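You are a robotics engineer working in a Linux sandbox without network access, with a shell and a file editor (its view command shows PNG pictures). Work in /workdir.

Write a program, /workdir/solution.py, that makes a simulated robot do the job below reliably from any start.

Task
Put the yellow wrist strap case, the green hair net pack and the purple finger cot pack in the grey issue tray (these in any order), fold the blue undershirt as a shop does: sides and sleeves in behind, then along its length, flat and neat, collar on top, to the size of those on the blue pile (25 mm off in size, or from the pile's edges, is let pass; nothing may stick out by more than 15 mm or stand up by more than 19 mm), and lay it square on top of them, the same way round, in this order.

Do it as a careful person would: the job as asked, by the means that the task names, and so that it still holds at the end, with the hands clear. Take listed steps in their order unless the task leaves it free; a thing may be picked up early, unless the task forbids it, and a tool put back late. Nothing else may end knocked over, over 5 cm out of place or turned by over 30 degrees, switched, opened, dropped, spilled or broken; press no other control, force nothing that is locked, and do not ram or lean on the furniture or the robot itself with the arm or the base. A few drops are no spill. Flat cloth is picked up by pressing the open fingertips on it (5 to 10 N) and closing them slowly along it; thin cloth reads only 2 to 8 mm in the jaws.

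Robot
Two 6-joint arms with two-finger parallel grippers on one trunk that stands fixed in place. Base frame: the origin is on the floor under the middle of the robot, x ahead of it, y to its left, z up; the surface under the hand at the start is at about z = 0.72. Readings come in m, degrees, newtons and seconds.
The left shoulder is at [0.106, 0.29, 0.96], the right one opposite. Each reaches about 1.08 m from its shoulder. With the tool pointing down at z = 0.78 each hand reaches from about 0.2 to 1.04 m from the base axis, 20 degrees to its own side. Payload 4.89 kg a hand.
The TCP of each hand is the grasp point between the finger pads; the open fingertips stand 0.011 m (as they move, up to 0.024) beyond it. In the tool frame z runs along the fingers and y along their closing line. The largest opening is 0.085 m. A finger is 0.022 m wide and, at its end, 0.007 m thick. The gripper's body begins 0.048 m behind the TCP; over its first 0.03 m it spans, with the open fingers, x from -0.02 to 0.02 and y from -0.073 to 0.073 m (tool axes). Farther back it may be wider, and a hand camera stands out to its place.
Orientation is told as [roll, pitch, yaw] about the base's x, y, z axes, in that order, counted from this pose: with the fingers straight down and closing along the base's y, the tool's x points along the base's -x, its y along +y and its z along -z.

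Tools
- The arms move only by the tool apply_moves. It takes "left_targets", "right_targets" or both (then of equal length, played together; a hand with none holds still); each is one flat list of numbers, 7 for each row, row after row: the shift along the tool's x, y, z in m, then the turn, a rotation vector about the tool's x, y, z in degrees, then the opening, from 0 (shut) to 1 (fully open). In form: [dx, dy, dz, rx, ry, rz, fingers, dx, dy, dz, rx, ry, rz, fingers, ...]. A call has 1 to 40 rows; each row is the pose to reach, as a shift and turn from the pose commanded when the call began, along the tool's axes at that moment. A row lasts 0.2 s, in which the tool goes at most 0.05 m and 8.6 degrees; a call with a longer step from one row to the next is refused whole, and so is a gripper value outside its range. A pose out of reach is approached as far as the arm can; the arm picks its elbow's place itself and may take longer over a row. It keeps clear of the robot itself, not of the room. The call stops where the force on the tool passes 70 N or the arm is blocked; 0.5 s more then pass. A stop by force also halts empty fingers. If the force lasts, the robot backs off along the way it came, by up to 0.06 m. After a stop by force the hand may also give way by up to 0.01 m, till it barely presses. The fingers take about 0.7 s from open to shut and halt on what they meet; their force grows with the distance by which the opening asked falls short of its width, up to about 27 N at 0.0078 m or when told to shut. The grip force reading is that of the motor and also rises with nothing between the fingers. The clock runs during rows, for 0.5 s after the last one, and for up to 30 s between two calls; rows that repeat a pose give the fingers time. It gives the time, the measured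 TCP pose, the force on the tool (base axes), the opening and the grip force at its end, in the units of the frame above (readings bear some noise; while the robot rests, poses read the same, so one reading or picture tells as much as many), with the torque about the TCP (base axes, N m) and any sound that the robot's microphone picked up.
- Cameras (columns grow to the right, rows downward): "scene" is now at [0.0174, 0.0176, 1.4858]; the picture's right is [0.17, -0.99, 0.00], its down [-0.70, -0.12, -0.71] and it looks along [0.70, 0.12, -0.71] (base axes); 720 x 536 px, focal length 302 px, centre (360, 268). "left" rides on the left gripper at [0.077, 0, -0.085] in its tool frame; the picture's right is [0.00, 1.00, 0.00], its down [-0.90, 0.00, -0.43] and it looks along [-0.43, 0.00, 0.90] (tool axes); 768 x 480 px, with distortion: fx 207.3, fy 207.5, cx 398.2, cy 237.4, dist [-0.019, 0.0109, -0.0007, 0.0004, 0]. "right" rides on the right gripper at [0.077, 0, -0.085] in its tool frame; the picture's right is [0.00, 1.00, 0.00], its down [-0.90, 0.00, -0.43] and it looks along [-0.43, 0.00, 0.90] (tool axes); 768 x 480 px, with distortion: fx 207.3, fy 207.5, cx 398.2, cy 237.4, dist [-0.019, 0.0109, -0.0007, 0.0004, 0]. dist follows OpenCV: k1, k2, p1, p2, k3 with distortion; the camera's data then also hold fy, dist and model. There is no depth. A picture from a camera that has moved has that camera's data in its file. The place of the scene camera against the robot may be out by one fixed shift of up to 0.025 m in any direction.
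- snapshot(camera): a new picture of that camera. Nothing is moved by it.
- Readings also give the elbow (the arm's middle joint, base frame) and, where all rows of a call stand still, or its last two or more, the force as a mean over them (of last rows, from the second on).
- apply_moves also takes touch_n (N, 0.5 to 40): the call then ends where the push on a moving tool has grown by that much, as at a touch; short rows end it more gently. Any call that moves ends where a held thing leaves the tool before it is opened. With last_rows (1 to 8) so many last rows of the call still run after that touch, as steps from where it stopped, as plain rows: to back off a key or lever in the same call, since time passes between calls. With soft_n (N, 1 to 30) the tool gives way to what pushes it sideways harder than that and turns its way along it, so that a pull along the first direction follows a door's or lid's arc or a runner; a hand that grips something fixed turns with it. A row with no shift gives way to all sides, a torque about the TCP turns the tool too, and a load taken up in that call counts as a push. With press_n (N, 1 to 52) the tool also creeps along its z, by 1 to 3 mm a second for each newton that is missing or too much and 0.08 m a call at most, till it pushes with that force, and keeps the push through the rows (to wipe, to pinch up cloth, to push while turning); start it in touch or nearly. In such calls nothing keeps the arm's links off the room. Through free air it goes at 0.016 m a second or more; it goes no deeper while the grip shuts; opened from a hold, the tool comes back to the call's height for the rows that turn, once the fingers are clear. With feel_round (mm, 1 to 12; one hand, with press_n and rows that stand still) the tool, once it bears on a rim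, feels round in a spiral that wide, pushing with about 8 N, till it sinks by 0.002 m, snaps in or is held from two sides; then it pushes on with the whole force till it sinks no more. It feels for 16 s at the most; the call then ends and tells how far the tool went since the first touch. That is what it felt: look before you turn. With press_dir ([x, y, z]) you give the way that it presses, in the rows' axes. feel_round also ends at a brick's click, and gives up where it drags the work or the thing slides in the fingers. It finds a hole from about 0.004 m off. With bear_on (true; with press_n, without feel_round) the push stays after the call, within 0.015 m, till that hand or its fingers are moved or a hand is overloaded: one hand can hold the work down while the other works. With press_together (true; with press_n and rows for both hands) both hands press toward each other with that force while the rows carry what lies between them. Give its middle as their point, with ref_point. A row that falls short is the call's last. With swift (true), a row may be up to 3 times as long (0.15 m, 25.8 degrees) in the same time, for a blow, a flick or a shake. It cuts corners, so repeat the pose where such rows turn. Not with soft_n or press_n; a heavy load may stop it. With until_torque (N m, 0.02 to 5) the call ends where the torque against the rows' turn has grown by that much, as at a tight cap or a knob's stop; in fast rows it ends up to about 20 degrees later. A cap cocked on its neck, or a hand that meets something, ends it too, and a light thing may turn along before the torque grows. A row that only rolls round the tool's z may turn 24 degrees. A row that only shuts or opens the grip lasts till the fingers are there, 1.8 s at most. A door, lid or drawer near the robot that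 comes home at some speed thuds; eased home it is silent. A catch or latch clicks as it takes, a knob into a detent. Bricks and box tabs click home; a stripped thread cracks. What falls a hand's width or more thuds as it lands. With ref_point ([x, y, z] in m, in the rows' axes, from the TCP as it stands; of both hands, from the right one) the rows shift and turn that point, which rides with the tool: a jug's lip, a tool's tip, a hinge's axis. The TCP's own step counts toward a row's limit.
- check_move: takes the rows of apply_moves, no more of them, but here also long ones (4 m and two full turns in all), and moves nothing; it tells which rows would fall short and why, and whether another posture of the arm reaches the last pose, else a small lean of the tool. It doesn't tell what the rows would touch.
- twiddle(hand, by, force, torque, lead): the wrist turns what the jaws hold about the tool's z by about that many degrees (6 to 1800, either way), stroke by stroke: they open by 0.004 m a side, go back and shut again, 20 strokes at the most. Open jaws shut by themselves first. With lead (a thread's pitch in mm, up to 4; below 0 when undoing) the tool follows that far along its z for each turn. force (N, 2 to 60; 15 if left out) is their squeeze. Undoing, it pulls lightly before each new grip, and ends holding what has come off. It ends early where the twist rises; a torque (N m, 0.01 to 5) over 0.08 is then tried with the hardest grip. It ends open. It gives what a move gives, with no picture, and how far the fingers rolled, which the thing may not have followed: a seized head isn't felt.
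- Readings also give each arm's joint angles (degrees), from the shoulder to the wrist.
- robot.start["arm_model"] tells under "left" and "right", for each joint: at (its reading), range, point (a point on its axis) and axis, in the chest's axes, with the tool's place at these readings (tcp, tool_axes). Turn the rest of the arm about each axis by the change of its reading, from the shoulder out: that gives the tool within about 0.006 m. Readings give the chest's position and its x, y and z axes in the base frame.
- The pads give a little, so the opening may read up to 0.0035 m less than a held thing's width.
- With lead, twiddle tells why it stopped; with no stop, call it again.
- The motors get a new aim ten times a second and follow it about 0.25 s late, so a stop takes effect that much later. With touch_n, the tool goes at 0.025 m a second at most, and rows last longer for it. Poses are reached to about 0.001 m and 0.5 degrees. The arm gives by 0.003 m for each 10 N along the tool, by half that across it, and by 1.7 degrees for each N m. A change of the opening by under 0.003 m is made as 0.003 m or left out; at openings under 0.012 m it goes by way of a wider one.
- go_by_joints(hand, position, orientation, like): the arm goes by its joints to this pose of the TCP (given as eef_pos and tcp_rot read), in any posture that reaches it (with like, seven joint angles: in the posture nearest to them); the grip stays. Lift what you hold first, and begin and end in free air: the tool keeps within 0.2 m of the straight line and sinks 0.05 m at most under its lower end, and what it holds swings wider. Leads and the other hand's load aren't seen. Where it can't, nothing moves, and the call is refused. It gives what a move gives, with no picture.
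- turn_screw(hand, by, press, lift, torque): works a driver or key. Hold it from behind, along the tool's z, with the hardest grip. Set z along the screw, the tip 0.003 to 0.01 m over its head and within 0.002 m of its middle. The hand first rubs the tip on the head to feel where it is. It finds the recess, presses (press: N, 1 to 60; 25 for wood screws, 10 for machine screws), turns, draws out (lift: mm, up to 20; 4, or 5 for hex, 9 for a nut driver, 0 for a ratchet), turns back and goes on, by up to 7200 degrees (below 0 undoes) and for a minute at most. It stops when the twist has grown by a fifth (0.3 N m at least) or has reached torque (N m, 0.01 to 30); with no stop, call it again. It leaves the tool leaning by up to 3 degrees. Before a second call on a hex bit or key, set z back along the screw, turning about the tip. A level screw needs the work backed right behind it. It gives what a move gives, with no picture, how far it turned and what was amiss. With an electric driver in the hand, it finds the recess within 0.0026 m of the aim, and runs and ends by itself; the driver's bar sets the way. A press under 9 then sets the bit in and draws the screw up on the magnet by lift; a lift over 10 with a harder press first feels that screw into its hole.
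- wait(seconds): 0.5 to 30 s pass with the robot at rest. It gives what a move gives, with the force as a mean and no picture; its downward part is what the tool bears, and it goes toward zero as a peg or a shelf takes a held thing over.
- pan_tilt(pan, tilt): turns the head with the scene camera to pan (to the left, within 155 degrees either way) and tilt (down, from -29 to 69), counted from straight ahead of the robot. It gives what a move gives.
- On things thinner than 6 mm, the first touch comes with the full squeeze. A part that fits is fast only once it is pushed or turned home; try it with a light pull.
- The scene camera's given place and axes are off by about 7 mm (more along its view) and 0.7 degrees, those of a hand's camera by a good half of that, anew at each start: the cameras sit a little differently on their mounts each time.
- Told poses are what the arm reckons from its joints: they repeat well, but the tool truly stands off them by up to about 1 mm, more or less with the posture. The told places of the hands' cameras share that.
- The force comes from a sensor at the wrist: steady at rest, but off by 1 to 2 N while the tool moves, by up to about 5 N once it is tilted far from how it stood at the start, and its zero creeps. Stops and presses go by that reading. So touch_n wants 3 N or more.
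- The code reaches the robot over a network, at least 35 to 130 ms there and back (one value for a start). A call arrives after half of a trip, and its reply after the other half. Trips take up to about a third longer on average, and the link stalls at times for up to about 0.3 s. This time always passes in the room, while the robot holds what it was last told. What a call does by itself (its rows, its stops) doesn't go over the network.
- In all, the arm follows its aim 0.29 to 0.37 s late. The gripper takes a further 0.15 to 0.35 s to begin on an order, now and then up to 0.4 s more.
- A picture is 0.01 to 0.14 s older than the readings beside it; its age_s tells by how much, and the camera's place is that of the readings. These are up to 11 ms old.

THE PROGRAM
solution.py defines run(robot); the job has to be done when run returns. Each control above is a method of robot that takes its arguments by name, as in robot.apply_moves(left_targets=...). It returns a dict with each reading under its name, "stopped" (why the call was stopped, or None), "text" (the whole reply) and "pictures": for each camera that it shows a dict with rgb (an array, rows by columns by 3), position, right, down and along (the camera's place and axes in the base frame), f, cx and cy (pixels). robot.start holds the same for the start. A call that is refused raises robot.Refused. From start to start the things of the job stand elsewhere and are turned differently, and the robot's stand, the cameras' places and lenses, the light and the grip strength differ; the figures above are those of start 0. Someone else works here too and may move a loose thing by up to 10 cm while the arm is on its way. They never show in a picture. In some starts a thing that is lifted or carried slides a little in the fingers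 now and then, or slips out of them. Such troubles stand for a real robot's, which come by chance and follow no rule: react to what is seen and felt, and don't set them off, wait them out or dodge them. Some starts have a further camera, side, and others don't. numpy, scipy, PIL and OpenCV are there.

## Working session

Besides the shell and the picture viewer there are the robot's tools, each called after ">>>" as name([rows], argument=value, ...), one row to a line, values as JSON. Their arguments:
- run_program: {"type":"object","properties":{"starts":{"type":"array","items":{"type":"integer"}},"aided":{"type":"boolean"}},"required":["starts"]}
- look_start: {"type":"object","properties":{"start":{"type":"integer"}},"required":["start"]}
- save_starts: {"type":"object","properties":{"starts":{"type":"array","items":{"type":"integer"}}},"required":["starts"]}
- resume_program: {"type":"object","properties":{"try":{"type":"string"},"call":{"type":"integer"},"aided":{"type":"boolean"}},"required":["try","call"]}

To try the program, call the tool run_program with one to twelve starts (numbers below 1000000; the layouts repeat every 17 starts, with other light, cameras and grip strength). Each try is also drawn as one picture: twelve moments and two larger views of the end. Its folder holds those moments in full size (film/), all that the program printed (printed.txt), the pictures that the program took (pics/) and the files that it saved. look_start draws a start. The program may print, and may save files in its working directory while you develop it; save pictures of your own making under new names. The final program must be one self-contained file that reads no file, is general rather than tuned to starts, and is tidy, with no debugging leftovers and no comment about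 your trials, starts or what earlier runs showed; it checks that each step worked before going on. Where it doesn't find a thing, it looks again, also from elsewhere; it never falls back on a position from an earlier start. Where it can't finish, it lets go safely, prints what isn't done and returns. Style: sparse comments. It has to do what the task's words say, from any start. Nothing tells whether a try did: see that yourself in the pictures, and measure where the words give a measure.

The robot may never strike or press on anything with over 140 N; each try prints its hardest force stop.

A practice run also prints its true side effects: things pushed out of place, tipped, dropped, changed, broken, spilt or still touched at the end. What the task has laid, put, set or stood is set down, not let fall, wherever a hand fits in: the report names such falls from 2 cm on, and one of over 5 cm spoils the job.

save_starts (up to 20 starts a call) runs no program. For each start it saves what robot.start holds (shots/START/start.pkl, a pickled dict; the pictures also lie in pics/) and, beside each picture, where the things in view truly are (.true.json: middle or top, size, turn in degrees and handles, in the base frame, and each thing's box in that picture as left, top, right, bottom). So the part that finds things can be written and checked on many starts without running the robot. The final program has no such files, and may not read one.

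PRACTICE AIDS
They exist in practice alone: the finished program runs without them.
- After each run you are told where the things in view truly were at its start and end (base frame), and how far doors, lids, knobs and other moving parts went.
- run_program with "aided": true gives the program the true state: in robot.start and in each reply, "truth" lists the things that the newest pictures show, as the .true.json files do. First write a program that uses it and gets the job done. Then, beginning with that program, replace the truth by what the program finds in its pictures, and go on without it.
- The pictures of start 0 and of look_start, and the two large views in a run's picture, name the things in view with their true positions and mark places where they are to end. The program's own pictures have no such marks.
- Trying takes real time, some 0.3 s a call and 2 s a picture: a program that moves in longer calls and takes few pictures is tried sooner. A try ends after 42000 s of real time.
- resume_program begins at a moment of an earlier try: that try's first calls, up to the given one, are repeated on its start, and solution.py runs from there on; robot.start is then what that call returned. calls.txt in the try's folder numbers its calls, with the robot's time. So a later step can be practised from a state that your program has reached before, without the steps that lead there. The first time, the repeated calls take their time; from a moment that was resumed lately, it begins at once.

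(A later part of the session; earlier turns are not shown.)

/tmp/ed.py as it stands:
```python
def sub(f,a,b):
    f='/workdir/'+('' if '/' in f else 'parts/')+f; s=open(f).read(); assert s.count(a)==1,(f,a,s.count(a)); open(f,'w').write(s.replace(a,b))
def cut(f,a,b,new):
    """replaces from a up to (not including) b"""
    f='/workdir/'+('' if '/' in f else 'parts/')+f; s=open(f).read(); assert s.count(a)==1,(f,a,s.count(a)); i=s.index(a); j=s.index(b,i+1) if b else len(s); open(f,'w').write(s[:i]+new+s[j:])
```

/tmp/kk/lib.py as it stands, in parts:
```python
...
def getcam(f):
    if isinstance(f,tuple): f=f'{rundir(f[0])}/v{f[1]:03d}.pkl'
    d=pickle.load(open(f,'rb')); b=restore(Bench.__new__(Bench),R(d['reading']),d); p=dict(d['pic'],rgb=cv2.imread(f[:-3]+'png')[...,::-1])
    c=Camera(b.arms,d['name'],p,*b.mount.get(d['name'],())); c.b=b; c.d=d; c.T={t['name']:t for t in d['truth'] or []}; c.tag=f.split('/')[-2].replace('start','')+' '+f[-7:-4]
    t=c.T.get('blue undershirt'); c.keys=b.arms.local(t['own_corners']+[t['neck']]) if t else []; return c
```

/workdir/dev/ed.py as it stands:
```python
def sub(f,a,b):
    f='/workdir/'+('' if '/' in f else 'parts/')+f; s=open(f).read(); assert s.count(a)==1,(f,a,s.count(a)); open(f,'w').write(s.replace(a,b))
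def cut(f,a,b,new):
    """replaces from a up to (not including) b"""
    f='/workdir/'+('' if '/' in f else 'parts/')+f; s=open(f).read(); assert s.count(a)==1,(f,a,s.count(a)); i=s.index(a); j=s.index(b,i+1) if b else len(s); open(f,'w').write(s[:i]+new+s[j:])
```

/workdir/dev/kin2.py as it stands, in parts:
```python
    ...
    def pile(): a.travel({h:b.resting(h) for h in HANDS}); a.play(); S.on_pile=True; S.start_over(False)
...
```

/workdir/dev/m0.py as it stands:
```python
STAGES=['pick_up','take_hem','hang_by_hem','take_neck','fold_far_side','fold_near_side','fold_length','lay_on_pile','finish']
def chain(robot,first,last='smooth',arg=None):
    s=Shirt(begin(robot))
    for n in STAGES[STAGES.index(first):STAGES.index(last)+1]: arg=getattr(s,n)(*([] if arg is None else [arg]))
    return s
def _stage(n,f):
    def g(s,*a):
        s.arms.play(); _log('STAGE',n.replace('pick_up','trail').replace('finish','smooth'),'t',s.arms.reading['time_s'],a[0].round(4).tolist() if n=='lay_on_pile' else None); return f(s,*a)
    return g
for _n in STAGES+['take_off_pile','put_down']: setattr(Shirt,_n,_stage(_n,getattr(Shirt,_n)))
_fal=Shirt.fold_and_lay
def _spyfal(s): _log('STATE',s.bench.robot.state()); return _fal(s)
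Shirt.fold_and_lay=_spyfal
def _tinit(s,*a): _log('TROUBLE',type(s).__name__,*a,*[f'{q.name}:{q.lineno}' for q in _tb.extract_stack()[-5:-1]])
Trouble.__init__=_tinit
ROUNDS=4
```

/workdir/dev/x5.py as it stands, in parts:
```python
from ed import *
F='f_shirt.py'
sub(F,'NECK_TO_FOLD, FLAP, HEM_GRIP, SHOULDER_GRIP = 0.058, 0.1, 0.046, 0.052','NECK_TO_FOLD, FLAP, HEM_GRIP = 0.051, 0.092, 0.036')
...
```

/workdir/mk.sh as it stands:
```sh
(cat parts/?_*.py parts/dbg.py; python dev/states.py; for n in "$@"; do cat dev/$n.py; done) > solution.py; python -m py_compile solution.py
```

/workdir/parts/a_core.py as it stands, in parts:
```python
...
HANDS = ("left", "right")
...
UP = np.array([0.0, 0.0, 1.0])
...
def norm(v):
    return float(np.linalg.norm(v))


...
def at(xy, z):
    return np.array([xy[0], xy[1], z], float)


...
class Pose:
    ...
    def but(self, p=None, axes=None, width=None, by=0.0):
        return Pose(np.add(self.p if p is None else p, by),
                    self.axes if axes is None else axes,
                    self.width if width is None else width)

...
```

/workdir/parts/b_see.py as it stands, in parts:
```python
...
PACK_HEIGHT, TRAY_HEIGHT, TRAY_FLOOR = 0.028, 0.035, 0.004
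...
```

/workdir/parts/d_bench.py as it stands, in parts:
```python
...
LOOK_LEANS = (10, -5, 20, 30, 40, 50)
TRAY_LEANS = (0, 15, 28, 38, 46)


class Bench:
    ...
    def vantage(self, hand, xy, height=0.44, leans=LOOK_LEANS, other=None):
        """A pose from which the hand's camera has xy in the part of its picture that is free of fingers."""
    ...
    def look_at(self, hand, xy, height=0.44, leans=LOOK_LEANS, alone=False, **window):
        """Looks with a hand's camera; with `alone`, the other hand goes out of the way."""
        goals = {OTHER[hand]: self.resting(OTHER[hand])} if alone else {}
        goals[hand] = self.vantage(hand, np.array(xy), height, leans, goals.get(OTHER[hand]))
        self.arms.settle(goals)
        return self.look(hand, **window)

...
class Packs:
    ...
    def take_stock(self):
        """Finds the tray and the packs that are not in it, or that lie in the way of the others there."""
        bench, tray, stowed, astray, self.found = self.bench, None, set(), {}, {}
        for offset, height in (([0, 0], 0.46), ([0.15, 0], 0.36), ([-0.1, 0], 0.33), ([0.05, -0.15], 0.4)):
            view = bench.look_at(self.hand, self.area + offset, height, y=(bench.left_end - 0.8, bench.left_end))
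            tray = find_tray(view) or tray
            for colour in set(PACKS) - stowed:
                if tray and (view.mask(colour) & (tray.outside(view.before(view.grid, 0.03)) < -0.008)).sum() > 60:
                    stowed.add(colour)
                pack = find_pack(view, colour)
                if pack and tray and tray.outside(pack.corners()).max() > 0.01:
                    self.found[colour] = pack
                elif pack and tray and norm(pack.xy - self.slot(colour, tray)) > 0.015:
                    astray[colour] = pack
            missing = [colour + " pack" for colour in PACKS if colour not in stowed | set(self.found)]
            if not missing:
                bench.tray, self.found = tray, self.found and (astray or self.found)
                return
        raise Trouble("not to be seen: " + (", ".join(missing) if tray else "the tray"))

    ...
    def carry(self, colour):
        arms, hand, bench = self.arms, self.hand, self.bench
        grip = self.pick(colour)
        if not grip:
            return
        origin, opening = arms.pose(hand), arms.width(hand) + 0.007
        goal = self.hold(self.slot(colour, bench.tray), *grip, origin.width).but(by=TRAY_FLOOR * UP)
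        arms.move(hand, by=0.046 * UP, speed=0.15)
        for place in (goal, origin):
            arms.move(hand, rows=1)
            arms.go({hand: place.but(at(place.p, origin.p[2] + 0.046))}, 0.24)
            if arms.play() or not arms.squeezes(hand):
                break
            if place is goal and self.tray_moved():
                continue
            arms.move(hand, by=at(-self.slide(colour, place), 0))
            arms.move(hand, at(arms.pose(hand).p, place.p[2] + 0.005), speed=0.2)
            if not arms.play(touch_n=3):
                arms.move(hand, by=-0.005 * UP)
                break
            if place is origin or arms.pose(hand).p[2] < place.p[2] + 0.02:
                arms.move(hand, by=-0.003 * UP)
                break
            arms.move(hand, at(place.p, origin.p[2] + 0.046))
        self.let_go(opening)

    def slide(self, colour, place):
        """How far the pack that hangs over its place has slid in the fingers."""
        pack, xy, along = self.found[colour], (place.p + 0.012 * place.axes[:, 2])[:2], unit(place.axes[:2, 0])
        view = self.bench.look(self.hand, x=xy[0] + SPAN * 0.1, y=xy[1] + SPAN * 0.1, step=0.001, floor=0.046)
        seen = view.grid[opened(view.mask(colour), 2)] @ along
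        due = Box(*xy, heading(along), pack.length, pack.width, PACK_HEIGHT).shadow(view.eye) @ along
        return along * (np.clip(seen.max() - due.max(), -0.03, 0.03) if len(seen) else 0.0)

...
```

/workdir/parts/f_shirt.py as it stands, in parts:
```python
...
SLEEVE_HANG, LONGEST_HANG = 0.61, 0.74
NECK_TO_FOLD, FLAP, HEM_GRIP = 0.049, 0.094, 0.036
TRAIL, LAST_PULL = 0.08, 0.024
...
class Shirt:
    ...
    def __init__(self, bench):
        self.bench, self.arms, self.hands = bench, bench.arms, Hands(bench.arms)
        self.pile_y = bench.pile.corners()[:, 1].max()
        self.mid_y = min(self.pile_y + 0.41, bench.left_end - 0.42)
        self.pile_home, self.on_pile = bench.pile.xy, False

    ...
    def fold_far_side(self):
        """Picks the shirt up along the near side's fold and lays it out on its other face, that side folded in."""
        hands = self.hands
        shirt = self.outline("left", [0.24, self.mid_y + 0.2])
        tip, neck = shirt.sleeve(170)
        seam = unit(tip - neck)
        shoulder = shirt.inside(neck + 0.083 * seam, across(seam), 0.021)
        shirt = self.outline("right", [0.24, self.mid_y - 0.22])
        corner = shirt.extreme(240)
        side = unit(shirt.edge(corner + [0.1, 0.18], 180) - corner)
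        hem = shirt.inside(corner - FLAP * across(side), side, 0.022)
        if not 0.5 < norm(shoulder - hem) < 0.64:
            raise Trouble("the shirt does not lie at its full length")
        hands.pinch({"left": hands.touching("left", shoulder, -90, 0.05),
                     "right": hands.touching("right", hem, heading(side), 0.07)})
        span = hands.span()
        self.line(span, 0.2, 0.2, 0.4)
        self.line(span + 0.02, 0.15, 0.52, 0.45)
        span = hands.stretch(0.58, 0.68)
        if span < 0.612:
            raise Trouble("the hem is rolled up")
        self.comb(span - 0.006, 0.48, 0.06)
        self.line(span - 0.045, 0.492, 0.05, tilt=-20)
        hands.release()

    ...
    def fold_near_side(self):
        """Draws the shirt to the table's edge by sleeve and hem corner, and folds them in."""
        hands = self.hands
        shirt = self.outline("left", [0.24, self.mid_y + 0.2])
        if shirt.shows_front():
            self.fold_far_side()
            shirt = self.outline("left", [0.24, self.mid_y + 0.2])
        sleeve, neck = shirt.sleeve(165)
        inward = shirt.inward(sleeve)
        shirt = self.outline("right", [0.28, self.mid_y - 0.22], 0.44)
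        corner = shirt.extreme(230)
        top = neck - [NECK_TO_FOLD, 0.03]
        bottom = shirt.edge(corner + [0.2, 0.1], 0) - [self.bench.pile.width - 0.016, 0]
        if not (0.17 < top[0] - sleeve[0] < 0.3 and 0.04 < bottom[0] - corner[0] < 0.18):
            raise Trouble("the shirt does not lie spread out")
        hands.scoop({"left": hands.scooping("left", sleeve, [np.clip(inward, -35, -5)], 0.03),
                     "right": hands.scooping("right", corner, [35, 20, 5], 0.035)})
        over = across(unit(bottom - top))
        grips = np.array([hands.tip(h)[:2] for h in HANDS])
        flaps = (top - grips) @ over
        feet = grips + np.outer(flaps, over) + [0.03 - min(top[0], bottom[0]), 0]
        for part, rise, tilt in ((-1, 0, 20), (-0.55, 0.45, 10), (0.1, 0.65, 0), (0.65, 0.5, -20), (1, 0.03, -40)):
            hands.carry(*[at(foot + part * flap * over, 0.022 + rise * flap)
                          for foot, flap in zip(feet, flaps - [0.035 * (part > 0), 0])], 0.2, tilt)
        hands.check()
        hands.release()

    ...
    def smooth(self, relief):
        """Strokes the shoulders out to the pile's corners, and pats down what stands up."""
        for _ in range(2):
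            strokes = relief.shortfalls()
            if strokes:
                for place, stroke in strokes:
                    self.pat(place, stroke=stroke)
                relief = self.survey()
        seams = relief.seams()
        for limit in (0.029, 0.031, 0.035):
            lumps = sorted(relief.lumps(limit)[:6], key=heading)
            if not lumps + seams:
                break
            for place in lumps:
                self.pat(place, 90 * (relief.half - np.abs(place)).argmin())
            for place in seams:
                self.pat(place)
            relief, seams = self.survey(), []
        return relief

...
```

View /workdir/v/a.png

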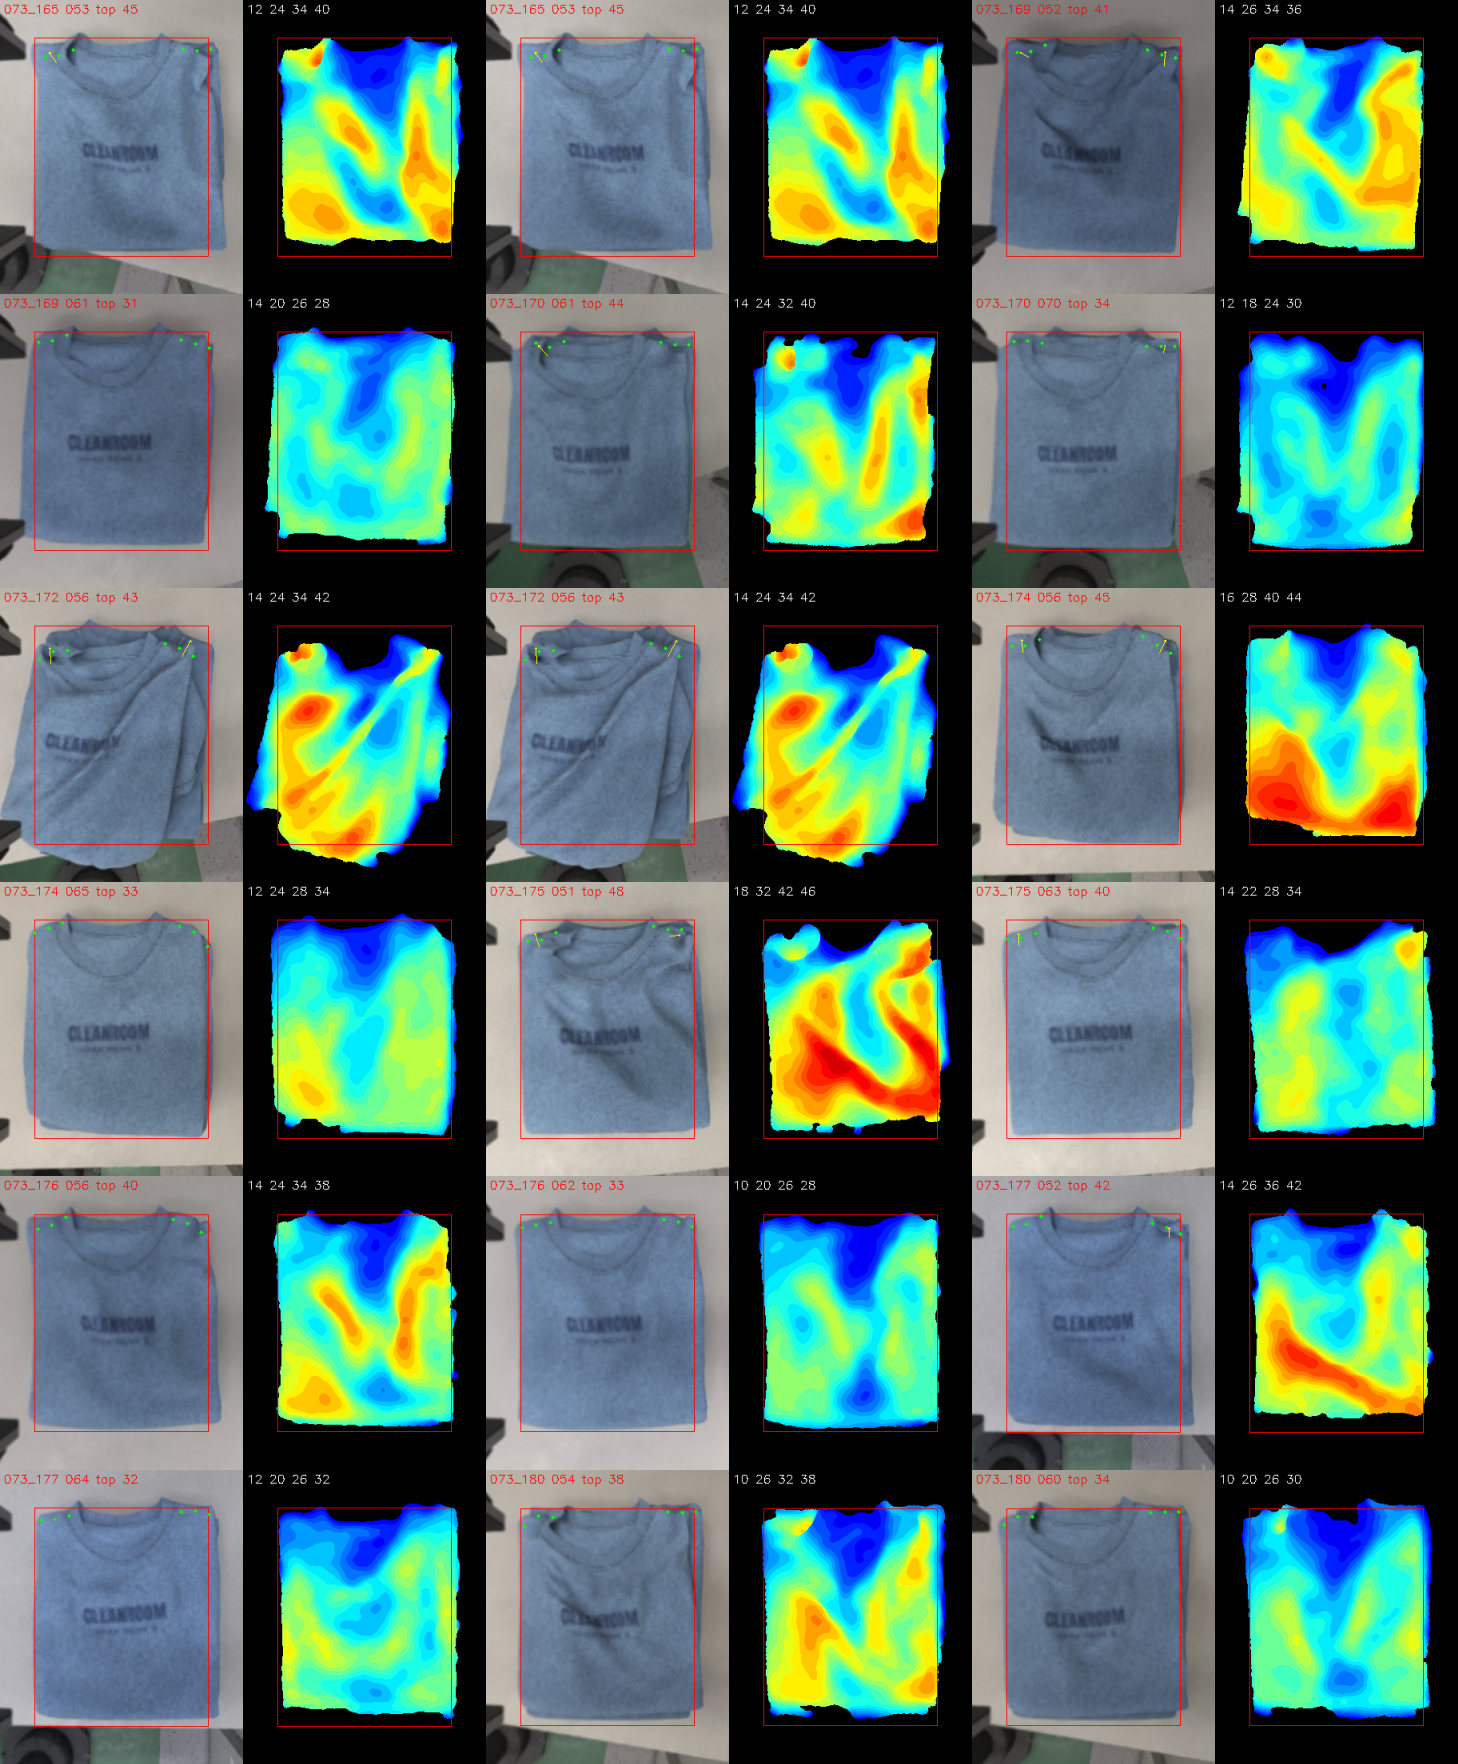

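```bash
cd /workdir/dev; cat > e.py <<'E'
from ed import *
sub('f_shirt.py','neck + 0.083 * seam','neck + 0.079 * seam')
sub('f_shirt.py','0.049, 0.094, 0.036','0.046, 0.094, 0.036')
sub('f_shirt.py','self.bench.pile.width - 0.016, 0]','self.bench.pile.width - 0.013, 0]')
sub('f_shirt.py','min(self.pile_y + 0.41, bench.left_end - 0.42)','np.clip(self.pile_y + 0.41, 0.06, bench.left_end - 0.42)')
sub('f_shirt.py','(0.029, 0.031, 0.035)','(0.029, 0.031, 0.033)')
sub('d_bench.py','TRAY_LEANS = (0, 15, 28, 38, 46)\n','TRAY_LEANS = (0, 15, 28, 38, 46)\nPACK_LIFT = TRAY_HEIGHT + 0.018\n')
sub('d_bench.py','by=0.046 * UP','by=PACK_LIFT * UP')
sub('d_bench.py','place.but(at(place.p, origin.p[2] + 0.046))','place.but(at(place.p, origin.p[2] + PACK_LIFT))')
sub('d_bench.py','origin.p[2] + 0.046','origin.p[2] + PACK_LIFT')
sub('d_bench.py','floor=0.046','floor=PACK_LIFT')
sub('d_bench.py','''        for offset, height in (([0, 0], 0.46), ([0.15, 0], 0.36), ([-0.1, 0], 0.33), ([0.05, -0.15], 0.4)):
            view = bench.look_at(self.hand, self.area + offset, height, y=(bench.left_end - 0.8, bench.left_end))
''','''        for *offset, height in ((0, 0, 0.46), (0.15, 0, 0.36), (0.32, 0.05, 0.32), (-0.1, 0, 0.33), (0.05, -0.15, 0.4)):
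            view = bench.look_at(self.hand, self.area + offset, height, x=(-0.1, 0.79), y=(bench.left_end - 0.8, bench.left_end))
''')
E
python e.py; cat > e.py <<'E'
from lib import *
import re
for d in sorted(glob.glob('../runs/07[0-3]_start*')+glob.glob('../runs/06[5-9]_start*'))[::-1]:
    s=int(d.split('start')[1]); r=d[8:].replace('start','')
    if s%17 in globals().setdefault('seen',set()): continue
    try: c=getcam((r,22))
    except Exception: continue
    seen.add(s%17); b=c.b; a=b.arms
    hand=min(HANDS,key=lambda h:norm(np.array([0.28,b.left_end-0.27])-a.base[h][:2]))
    try: b.vantage(hand,np.array([0.6,b.left_end-0.22]),0.32); ok=1
    except Trouble: ok=0
    print(s%17,r,'L',a.base['left'][:2].round(2),'R',a.base['right'][:2].round(2),'end %.2f'%b.left_end,'pile',b.pile.xy.round(2),round(b.pile.yaw),ok)
E
python e.py | sort -n
```

```text
0 073_170 L [-0.5   0.42] R [-0.5  -0.42] end 0.57 pile [ 0.33 -0.5 ] -18 1
1 073_171 L [-0.45  0.42] R [-0.45 -0.42] end 0.57 pile [ 0.35 -0.53] 0 1
2 073_172 L [-0.5   0.42] R [-0.5  -0.42] end 0.62 pile [ 0.27 -0.4 ] -11 1
3 073_173 L [-0.44  0.42] R [-0.45 -0.42] end 0.56 pile [ 0.34 -0.56] 2 1
4 073_174 L [-0.4   0.42] R [-0.39 -0.42] end 0.63 pile [ 0.32 -0.48] -1 1
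5 073_175 L [-0.39  0.42] R [-0.4  -0.42] end 0.62 pile [ 0.29 -0.4 ] -6 1
6 073_176 L [-0.4   0.42] R [-0.4  -0.42] end 0.62 pile [ 0.36 -0.42] 2 1
7 073_177 L [-0.45  0.42] R [-0.45 -0.42] end 0.57 pile [ 0.24 -0.46] 1 1
8 071_144 L [-0.4   0.42] R [-0.4  -0.42] end 0.62 pile [ 0.35 -0.48] -18 1
9 072_162 L [-0.45  0.42] R [-0.45 -0.42] end 0.57 pile [ 0.31 -0.47] -16 1
10 073_180 L [-0.4   0.42] R [-0.4  -0.42] end 0.62 pile [ 0.29 -0.56] 7 1
11 072_164 L [-0.4   0.42] R [-0.4  -0.42] end 0.62 pile [ 0.33 -0.43] 18 1
12 073_165 L [-0.45  0.42] R [-0.45 -0.42] end 0.57 pile [ 0.28 -0.57] 20 1
13 072_149 L [-0.72  0.34] R [-0.12 -0.25] end 0.57 pile [ 0.31 -0.57] -2 1
15 073_168 L [-0.4   0.42] R [-0.4  -0.42] end 0.67 pile [ 0.28 -0.38] 14 1
16 073_169 L [-0.4   0.42] R [-0.4  -0.42] end 0.67 pile [ 0.35 -0.35] -16 1
```

View /workdir/runs/072_start149/film.png

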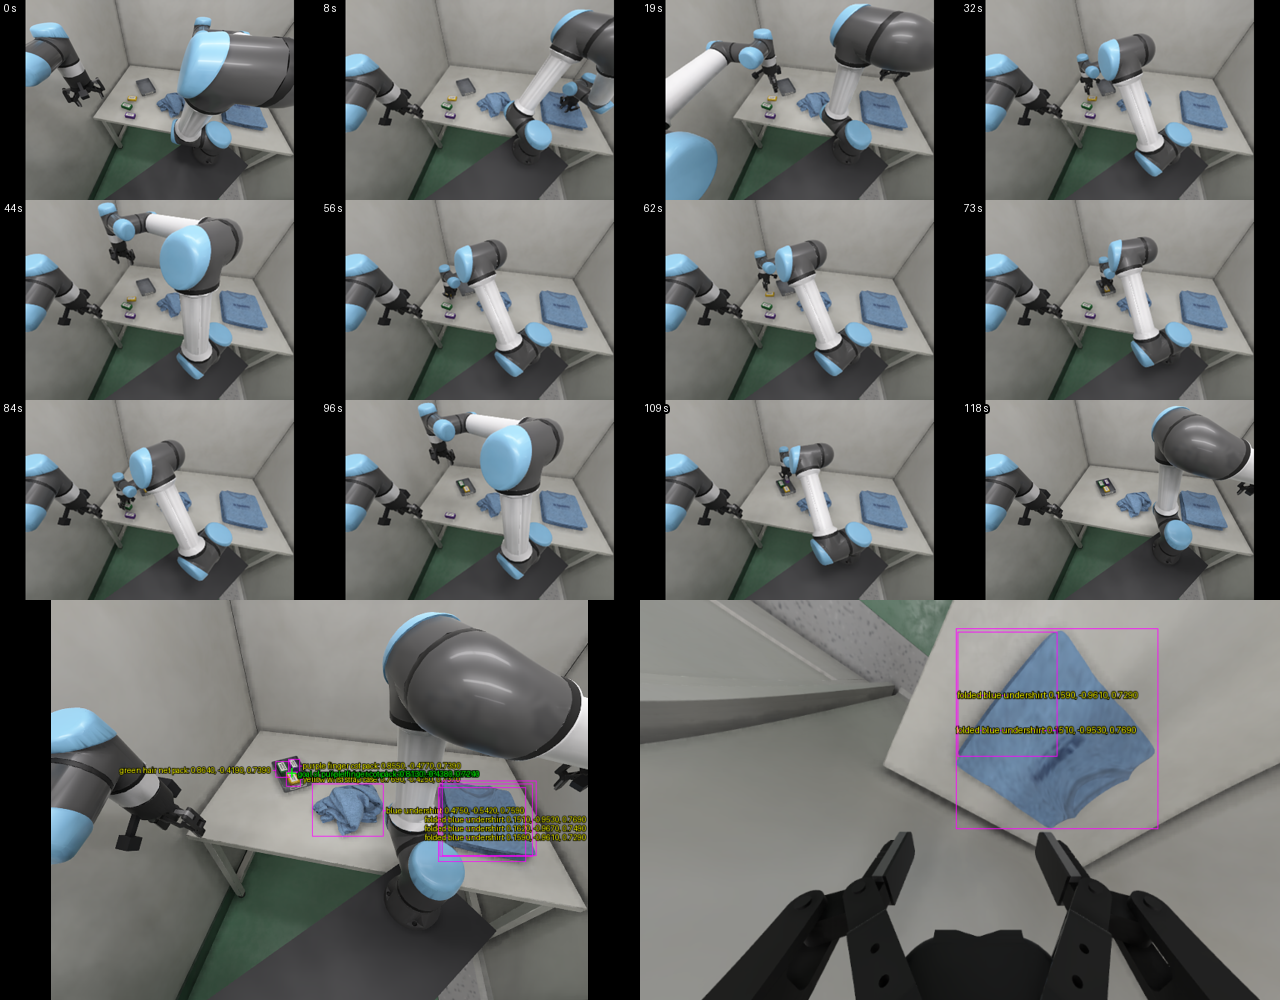

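```bash
cd /workdir/dev; ROUTE=a timeout 550 python kin.py | tail; cd ..; sh mk.sh m0 m1
```

```text
(no output)
```

>>> run_program(starts=[181,182,185,186,187,188,189,190,191,195,196,197], aided=true)

```text
start 181: the program ran to its end; ended at 504 s after 253 calls; force stops 0; side effects: none; picture: runs/074_start181/film.png
truly, at the start (base frame, m): yellow wrist strap case middle [0.625, 0.293, 0.733], turned -65.0 degrees; tray top [0.951, 0.354, 0.724], turned -81.0 degrees; green hair net pack middle [0.63, 0.433, 0.735], turned -50.0 degrees; purple finger cot pack middle [0.541, 0.42, 0.735], turned -71.0 degrees; blue undershirt middle [0.734, 0.01, 0.759], its own corners (two of the hem, then the upper outer ends) [[0.641, 0.105, 0.722], [0.701, 0.048, 0.722], [0.693, -0.045, 0.721], [0.716, 0.155, 0.721]], the middle of its top edge [0.839, -0.051, 0.722], 14% lying open
truly, at the end (base frame, m): yellow wrist strap case middle [0.901, 0.353, 0.737], turned 13.0 degrees; tray top [0.951, 0.357, 0.724], turned -81.0 degrees; green hair net pack middle [0.989, 0.392, 0.739], turned -170.0 degrees; purple finger cot pack middle [1.006, 0.33, 0.739], turned -173.0 degrees; blue undershirt middle [0.789, -0.443, 0.791], its own corners (two of the hem, then the upper outer ends) [[0.893, -0.314, 0.792], [0.949, -0.475, 0.791], [0.788, -0.43, 0.784], [0.81, -0.467, 0.8]], the middle of its top edge [0.954, -0.373, 0.78], 27% lying open; folded blue undershirt middle [0.793, -0.428, 0.769], turned -72.0 degrees; folded blue undershirt middle [0.806, -0.431, 0.749], turned -71.0 degrees; folded blue undershirt middle [0.799, -0.424, 0.729], turned -74.0 degrees
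wall 19:10:33
Starting the shirt over: the hem is rolled up.

start 182: the program ran to its end; ended at 384 s after 206 calls; force stops 0; side effects: none; picture: runs/074_start182/film.png
truly, at the start (base frame, m): yellow wrist strap case middle [0.635, 0.245, 0.733], turned -89.0 degrees; tray top [0.882, 0.333, 0.724], turned -93.0 degrees; green hair net pack middle [0.697, 0.378, 0.735], turned -113.0 degrees; purple finger cot pack middle [0.566, 0.371, 0.735], turned -94.0 degrees; blue undershirt middle [0.706, -0.133, 0.759], its own corners (two of the hem, then the upper outer ends) [[0.585, -0.077, 0.722], [0.661, -0.109, 0.722], [0.686, -0.199, 0.721], [0.638, -0.004, 0.721]], the middle of its top edge [0.825, -0.153, 0.722], 14% lying open
truly, at the end (base frame, m): yellow wrist strap case middle [0.835, 0.345, 0.737], turned -3.0 degrees; tray top [0.88, 0.337, 0.724], turned -93.0 degrees; green hair net pack middle [0.928, 0.361, 0.739], turned 178.0 degrees; purple finger cot pack middle [0.926, 0.302, 0.739], turned 176.0 degrees; blue undershirt middle [0.787, -0.572, 0.79], its own corners (two of the hem, then the upper outer ends) [[0.923, -0.491, 0.784], [0.917, -0.599, 0.793], [0.792, -0.509, 0.789], [0.801, -0.598, 0.788]], the middle of its top edge [0.945, -0.495, 0.78], 28% lying open; folded blue undershirt middle [0.798, -0.567, 0.769], turned -69.0 degrees; folded blue undershirt middle [0.81, -0.573, 0.749], turned -68.0 degrees; folded blue undershirt middle [0.803, -0.568, 0.729], turned -71.0 degrees; grey issue tray middle [0.88, 0.337, 0.737], turned -93.0 degrees
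wall 19:10:47

start 185: the program ran to its end; ended at 369 s after 194 calls; force stops 0; side effects: none; picture: runs/074_start185/film.png
truly, at the start (base frame, m): yellow wrist strap case middle [0.69, 0.404, 0.733], turned -72.0 degrees; tray top [0.873, 0.376, 0.724], turned -58.0 degrees; green hair net pack middle [0.598, 0.462, 0.735], turned -67.0 degrees; purple finger cot pack middle [0.52, 0.413, 0.735], turned -98.0 degrees; blue undershirt middle [0.755, -0.012, 0.759], its own corners (two of the hem, then the upper outer ends) [[0.623, -0.008, 0.722], [0.705, -0.008, 0.722], [0.764, -0.081, 0.721], [0.642, 0.079, 0.721]], the middle of its top edge [0.873, 0.017, 0.722], 14% lying open
truly, at the end (base frame, m): yellow wrist strap case middle [0.832, 0.36, 0.737], turned -150.0 degrees; tray top [0.871, 0.379, 0.724], turned -58.0 degrees; green hair net pack middle [0.894, 0.419, 0.739], turned -147.0 degrees; purple finger cot pack middle [0.931, 0.371, 0.739], turned -153.0 degrees; blue undershirt middle [0.727, -0.382, 0.79], its own corners (two of the hem, then the upper outer ends) [[0.871, -0.304, 0.795], [0.858, -0.448, 0.788], [0.742, -0.344, 0.785], [0.753, -0.416, 0.804]], the middle of its top edge [0.892, -0.33, 0.783], 28% lying open; folded blue undershirt middle [0.756, -0.378, 0.769], turned -78.0 degrees; folded blue undershirt middle [0.757, -0.377, 0.749], turned -75.0 degrees; folded blue undershirt middle [0.75, -0.371, 0.729], turned -78.0 degrees; grey issue tray middle [0.871, 0.379, 0.737], turned -58.0 degrees
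wall 19:10:32

start 186: the program ran to its end; ended at 388 s after 206 calls; force stops 0; side effects: none; picture: runs/074_start186/film.png
truly, at the start (base frame, m): yellow wrist strap case middle [0.709, 0.5, 0.733], turned -106.0 degrees; tray top [0.838, 0.361, 0.724], turned -88.0 degrees; green hair net pack middle [0.561, 0.348, 0.735], turned -64.0 degrees; purple finger cot pack middle [0.597, 0.506, 0.735], turned -28.0 degrees; blue undershirt middle [0.753, 0.071, 0.759], its own corners (two of the hem, then the upper outer ends) [[0.625, 0.107, 0.722], [0.705, 0.087, 0.722], [0.744, 0.002, 0.721], [0.666, 0.187, 0.721]], the middle of its top edge [0.874, 0.069, 0.722], 14% lying open
truly, at the end (base frame, m): yellow wrist strap case middle [0.793, 0.368, 0.737], turned -178.0 degrees; tray top [0.838, 0.365, 0.724], turned -88.0 degrees; green hair net pack middle [0.885, 0.391, 0.739], turned 2.0 degrees; purple finger cot pack middle [0.888, 0.333, 0.739], turned 0.0 degrees; blue undershirt middle [0.803, -0.348, 0.79], its own corners (two of the hem, then the upper outer ends) [[0.963, -0.304, 0.795], [0.915, -0.468, 0.79], [0.851, -0.312, 0.791], [0.808, -0.379, 0.788]], the middle of its top edge [0.977, -0.378, 0.78], 28% lying open; folded blue undershirt middle [0.812, -0.355, 0.769], turned -105.0 degrees; folded blue undershirt middle [0.826, -0.359, 0.749], turned -104.0 degrees; folded blue undershirt middle [0.821, -0.35, 0.729], turned -107.0 degrees; grey issue tray middle [0.838, 0.365, 0.737], turned -88.0 degrees
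wall 19:10:46

start 187: the program ran to its end; ended at 408 s after 225 calls; force stops 0; side effects: none; picture: runs/074_start187/film.png
truly, at the start (base frame, m): yellow wrist strap case middle [0.855, 0.353, 0.733], turned -100.0 degrees; tray top [1.048, 0.251, 0.724], turned -70.0 degrees; green hair net pack middle [0.752, 0.376, 0.735], turned -115.0 degrees; purple finger cot pack middle [0.655, 0.399, 0.735], turned -97.0 degrees; blue undershirt middle [0.743, -0.088, 0.759], its own corners (two of the hem, then the upper outer ends) [[0.633, -0.015, 0.722], [0.703, -0.058, 0.722], [0.714, -0.151, 0.721], [0.696, 0.049, 0.721]], the middle of its top edge [0.858, -0.127, 0.722], 14% lying open
truly, at the end (base frame, m): yellow wrist strap case middle [1.006, 0.245, 0.737], turned -162.0 degrees; tray top [1.049, 0.254, 0.724], turned -71.0 degrees; green hair net pack middle [1.085, 0.294, 0.739], turned -160.0 degrees; purple finger cot pack middle [1.103, 0.237, 0.739], turned -163.0 degrees; blue undershirt middle [0.86, -0.492, 0.79], its own corners (two of the hem, then the upper outer ends) [[1.022, -0.486, 0.783], [1.001, -0.614, 0.783], [0.868, -0.473, 0.784], [0.848, -0.513, 0.792]], the middle of its top edge [1.026, -0.528, 0.784], 28% lying open; folded blue undershirt middle [0.887, -0.505, 0.769], turned -109.0 degrees; folded blue undershirt middle [0.893, -0.504, 0.749], turned -105.0 degrees; folded blue undershirt middle [0.874, -0.489, 0.729], turned -108.0 degrees
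wall 19:10:50

start 188: the program ran to its end; ended at 365 s after 200 calls; force stops 1, the hardest at 70 N; side effects: shirt pile was pushed out of place; picture: runs/074_start188/film.png
truly, at the start (base frame, m): yellow wrist strap case middle [0.779, 0.34, 0.733], turned -68.0 degrees; tray top [0.953, 0.36, 0.724], turned -101.0 degrees; green hair net pack middle [0.679, 0.245, 0.735], turned -82.0 degrees; purple finger cot pack middle [0.588, 0.374, 0.735], turned 77.0 degrees; blue undershirt middle [0.792, -0.047, 0.759], its own corners (two of the hem, then the upper outer ends) [[0.682, 0.027, 0.722], [0.752, -0.017, 0.722], [0.762, -0.11, 0.721], [0.746, 0.091, 0.721]], the middle of its top edge [0.907, -0.086, 0.722], 14% lying open
truly, at the end (base frame, m): yellow wrist strap case middle [1.125, 0.427, 0.737], turned 1.0 degrees; tray top [1.167, 0.424, 0.724], turned -90.0 degrees; green hair net pack middle [1.215, 0.449, 0.739], turned 0.0 degrees; purple finger cot pack middle [1.217, 0.386, 0.739], turned -3.0 degrees; blue undershirt middle [0.738, -0.533, 0.791], its own corners (two of the hem, then the upper outer ends) [[0.895, -0.492, 0.783], [0.865, -0.58, 0.795], [0.734, -0.515, 0.784], [0.745, -0.577, 0.795]], the middle of its top edge [0.907, -0.522, 0.784], 27% lying open; folded blue undershirt middle [0.765, -0.527, 0.729], turned -91.0 degrees; folded blue undershirt middle [0.756, -0.531, 0.769], turned -90.0 degrees; folded blue undershirt middle [0.77, -0.529, 0.749], turned -88.0 degrees
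wall 19:10:33

start 189: the program ran to its end; ended at 940 s after 427 calls; force stops 0; side effects: none; picture: runs/074_start189/film.png
truly, at the start (base frame, m): yellow wrist strap case middle [0.82, 0.256, 0.733], turned -126.0 degrees; tray top [0.928, 0.451, 0.724], turned -88.0 degrees; green hair net pack middle [0.721, 0.366, 0.735], turned -79.0 degrees; purple finger cot pack middle [0.646, 0.31, 0.735], turned -74.0 degrees; blue undershirt middle [0.804, -0.088, 0.759], its own corners (two of the hem, then the upper outer ends) [[0.696, -0.01, 0.722], [0.765, -0.056, 0.722], [0.772, -0.15, 0.721], [0.761, 0.051, 0.721]], the middle of its top edge [0.917, -0.131, 0.722], 14% lying open; grey issue tray middle [0.928, 0.451, 0.737], turned -88.0 degrees; folded blue undershirt middle [0.838, -0.404, 0.769], turned -102.0 degrees
truly, at the end (base frame, m): yellow wrist strap case middle [0.887, 0.458, 0.737], turned -177.0 degrees; tray top [0.932, 0.455, 0.724], turned -88.0 degrees; green hair net pack middle [0.979, 0.482, 0.739], turned 2.0 degrees; purple finger cot pack middle [0.983, 0.422, 0.739], turned 0.0 degrees; blue undershirt middle [0.757, -0.408, 0.793], its own corners (two of the hem, then the upper outer ends) [[0.938, -0.28, 0.786], [0.846, -0.473, 0.793], [0.748, -0.378, 0.786], [0.742, -0.508, 0.792]], the middle of its top edge [0.83, -0.51, 0.796], 29% lying open; folded blue undershirt middle [0.83, -0.406, 0.769], turned -102.0 degrees; folded blue undershirt middle [0.843, -0.414, 0.749], turned -101.0 degrees; folded blue undershirt middle [0.838, -0.407, 0.729], turned -103.0 degrees
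wall 19:10:47
Starting the shirt over: the folded shirt hangs over the pile's edge.
Starting the shirt over: hem and shoulders do not come up together.
Starting the shirt over: the collar does not lie free.
Not done: the undershirt folded and laid on the pile (the folded shirt hangs over the pile's edge).

start 190: the program ran to its end; ended at 56 s after 46 calls; force stops 0; side effects: none; picture: runs/074_start190/film.png
truly, at the start (base frame, m): yellow wrist strap case middle [0.798, 0.237, 0.733], turned -63.0 degrees; tray top [0.996, 0.285, 0.724], turned -124.0 degrees; green hair net pack middle [0.646, 0.394, 0.735], turned -94.0 degrees; purple finger cot pack middle [0.603, 0.244, 0.735], turned -105.0 degrees; blue undershirt middle [0.73, -0.16, 0.759], its own corners (two of the hem, then the upper outer ends) [[0.608, -0.109, 0.722], [0.685, -0.138, 0.722], [0.713, -0.227, 0.721], [0.658, -0.034, 0.721]], the middle of its top edge [0.85, -0.176, 0.722], 14% lying open
truly, at the end (base frame, m): yellow wrist strap case middle [0.798, 0.237, 0.733], turned -63.0 degrees; tray top [1.023, 0.275, 0.724], turned -120.0 degrees; green hair net pack middle [1.049, 0.28, 0.739], turned 146.0 degrees; purple finger cot pack middle [0.603, 0.244, 0.735], turned -105.0 degrees; blue undershirt middle [0.73, -0.16, 0.759], its own corners (two of the hem, then the upper outer ends) [[0.608, -0.109, 0.722], [0.685, -0.138, 0.722], [0.713, -0.227, 0.721], [0.658, -0.034, 0.721]], the middle of its top edge [0.85, -0.176, 0.722], 14% lying open; folded blue undershirt middle [0.863, -0.551, 0.769], turned -88.0 degrees; folded blue undershirt middle [0.879, -0.547, 0.749], turned -87.0 degrees; folded blue undershirt middle [0.873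, -0.545, 0.729], turned -90.0 degrees
wall 19:10:33
Not done: the packs into the tray, and so the undershirt too (a move is out of reach or brings the arms too close together).

start 191: the program ran to its end; ended at 405 s after 217 calls; force stops 0; side effects: none; picture: runs/074_start191/film.png
truly, at the start (base frame, m): yellow wrist strap case middle [0.678, 0.432, 0.733], turned -84.0 degrees; tray top [0.888, 0.401, 0.724], turned -123.0 degrees; green hair net pack middle [0.568, 0.374, 0.735], turned -91.0 degrees; purple finger cot pack middle [0.488, 0.367, 0.735], turned 80.0 degrees; blue undershirt middle [0.69, -0.026, 0.759], its own corners (two of the hem, then the upper outer ends) [[0.561, 0.005, 0.722], [0.642, -0.012, 0.722], [0.684, -0.096, 0.721], [0.598, 0.086, 0.721]], the middle of its top edge [0.811, -0.023, 0.722], 14% lying open
truly, at the end (base frame, m): yellow wrist strap case middle [0.85, 0.433, 0.737], turned -34.0 degrees; tray top [0.89, 0.402, 0.724], turned -124.0 degrees; green hair net pack middle [0.941, 0.396, 0.739], turned -34.0 degrees; purple finger cot pack middle [0.91, 0.347, 0.739], turned 145.0 degrees; blue undershirt middle [0.775, -0.502, 0.79], its own corners (two of the hem, then the upper outer ends) [[0.921, -0.477, 0.783], [0.909, -0.574, 0.797], [0.773, -0.471, 0.791], [0.81, -0.551, 0.794]], the middle of its top edge [0.943, -0.49, 0.78], 28% lying open; folded blue undershirt middle [0.782, -0.494, 0.769], turned -91.0 degrees; folded blue undershirt middle [0.798, -0.494, 0.749], turned -90.0 degrees; folded blue undershirt middle [0.794, -0.493, 0.729], turned -93.0 degrees
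wall 19:10:49

start 195: the program ran to its end; ended at 409 s after 223 calls; force stops 0; side effects: none; picture: runs/074_start195/film.png
truly, at the start (base frame, m): yellow wrist strap case middle [0.714, 0.339, 0.733], turned -96.0 degrees; tray top [0.895, 0.359, 0.724], turned -63.0 degrees; green hair net pack middle [0.543, 0.3, 0.735], turned -89.0 degrees; purple finger cot pack middle [0.606, 0.347, 0.735], turned -81.0 degrees; blue undershirt middle [0.774, -0.074, 0.759], its own corners (two of the hem, then the upper outer ends) [[0.648, -0.032, 0.722], [0.727, -0.055, 0.722], [0.762, -0.143, 0.721], [0.693, 0.046, 0.721]], the middle of its top edge [0.895, -0.082, 0.722], 14% lying open
truly, at the end (base frame, m): yellow wrist strap case middle [0.853, 0.346, 0.737], turned -152.0 degrees; tray top [0.893, 0.361, 0.724], turned -63.0 degrees; green hair net pack middle [0.923, 0.407, 0.739], turned -152.0 degrees; purple finger cot pack middle [0.951, 0.356, 0.739], turned -152.0 degrees; blue undershirt middle [0.786, -0.488, 0.79], its own corners (two of the hem, then the upper outer ends) [[0.931, -0.463, 0.784], [0.915, -0.591, 0.785], [0.788, -0.489, 0.784], [0.811, -0.524, 0.795]], the middle of its top edge [0.965, -0.535, 0.78], 29% lying open; folded blue undershirt middle [0.81, -0.489, 0.769], turned -109.0 degrees; folded blue undershirt middle [0.823, -0.49, 0.749], turned -108.0 degrees; folded blue undershirt middle [0.819, -0.481, 0.729], turned -110.0 degrees
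wall 19:10:33

start 196: the program ran to its end; ended at 917 s after 399 calls; force stops 0; side effects: none; picture: runs/074_start196/film.png
truly, at the start (base frame, m): yellow wrist strap case middle [0.703, 0.246, 0.733], turned -116.0 degrees; tray top [0.9, 0.335, 0.724], turned -62.0 degrees; green hair net pack middle [0.685, 0.383, 0.735], turned 86.0 degrees; purple finger cot pack middle [0.594, 0.346, 0.735], turned -98.0 degrees; blue undershirt middle [0.772, -0.112, 0.759], its own corners (two of the hem, then the upper outer ends) [[0.667, -0.03, 0.722], [0.734, -0.079, 0.722], [0.738, -0.172, 0.721], [0.734, 0.029, 0.721]], the middle of its top edge [0.883, -0.159, 0.722], 14% lying open
truly, at the end (base frame, m): yellow wrist strap case middle [0.855, 0.32, 0.737], turned -152.0 degrees; tray top [0.895, 0.335, 0.724], turned -62.0 degrees; green hair net pack middle [0.928, 0.382, 0.739], turned 29.0 degrees; purple finger cot pack middle [0.956, 0.331, 0.739], turned -152.0 degrees; blue undershirt middle [0.694, -0.047, 0.747], its own corners (two of the hem, then the upper outer ends) [[0.646, 0.095, 0.774], [0.77, -0.026, 0.721], [0.62, 0.053, 0.721], [0.715, -0.123, 0.8]], the middle of its top edge [0.696, -0.131, 0.73], 20% lying open; folded blue undershirt middle [0.824, -0.481, 0.769], turned -109.0 degrees; folded blue undershirt middle [0.821, -0.476, 0.749], turned -105.0 degrees; folded blue undershirt middle [0.813, -0.466, 0.729], turned -108.0 degrees; grey issue tray middle [0.895, 0.335, 0.737], turned -62.0 degrees
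wall 19:10:49
Starting the shirt over: the folded shirt hangs over the pile's edge.
Starting the shirt over: the folded shirt is not of the pile's size.
Starting the shirt over: the collar does not lie free.
Not done: the undershirt folded and laid on the pile (the hem does not come to lie free).

start 197: the program ran to its end; ended at 482 s after 236 calls; force stops 0; side effects: none; picture: runs/074_start197/film.png
truly, at the start (base frame, m): yellow wrist strap case middle [0.671, 0.344, 0.733], turned -71.0 degrees; tray top [0.902, 0.41, 0.724], turned -55.0 degrees; green hair net pack middle [0.585, 0.375, 0.735], turned -88.0 degrees; purple finger cot pack middle [0.505, 0.423, 0.735], turned -119.0 degrees; blue undershirt middle [0.734, 0.025, 0.759], its own corners (two of the hem, then the upper outer ends) [[0.602, 0.029, 0.722], [0.684, 0.029, 0.722], [0.743, -0.043, 0.721], [0.621, 0.116, 0.721]], the middle of its top edge [0.852, 0.054, 0.722], 14% lying open
truly, at the end (base frame, m): yellow wrist strap case middle [0.858, 0.39, 0.737], turned -146.0 degrees; tray top [0.899, 0.411, 0.724], turned -55.0 degrees; green hair net pack middle [0.925, 0.459, 0.739], turned -146.0 degrees; purple finger cot pack middle [0.957, 0.411, 0.739], turned -146.0 degrees; blue undershirt middle [0.716, -0.569, 0.79], its own corners (two of the hem, then the upper outer ends) [[0.866, -0.494, 0.786], [0.87, -0.593, 0.785], [0.731, -0.504, 0.788], [0.713, -0.615, 0.789]], the middle of its top edge [0.888, -0.523, 0.78], 27% lying open; folded blue undershirt middle [0.75, -0.565, 0.769], turned -83.0 degrees; folded blue undershirt middle [0.765, -0.558, 0.749], turned -82.0 degrees; folded blue undershirt middle [0.759, -0.553,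 0.729], turned -84.0 degrees
wall 19:10:32
Starting the shirt over: the hands do not hold the hem.
```

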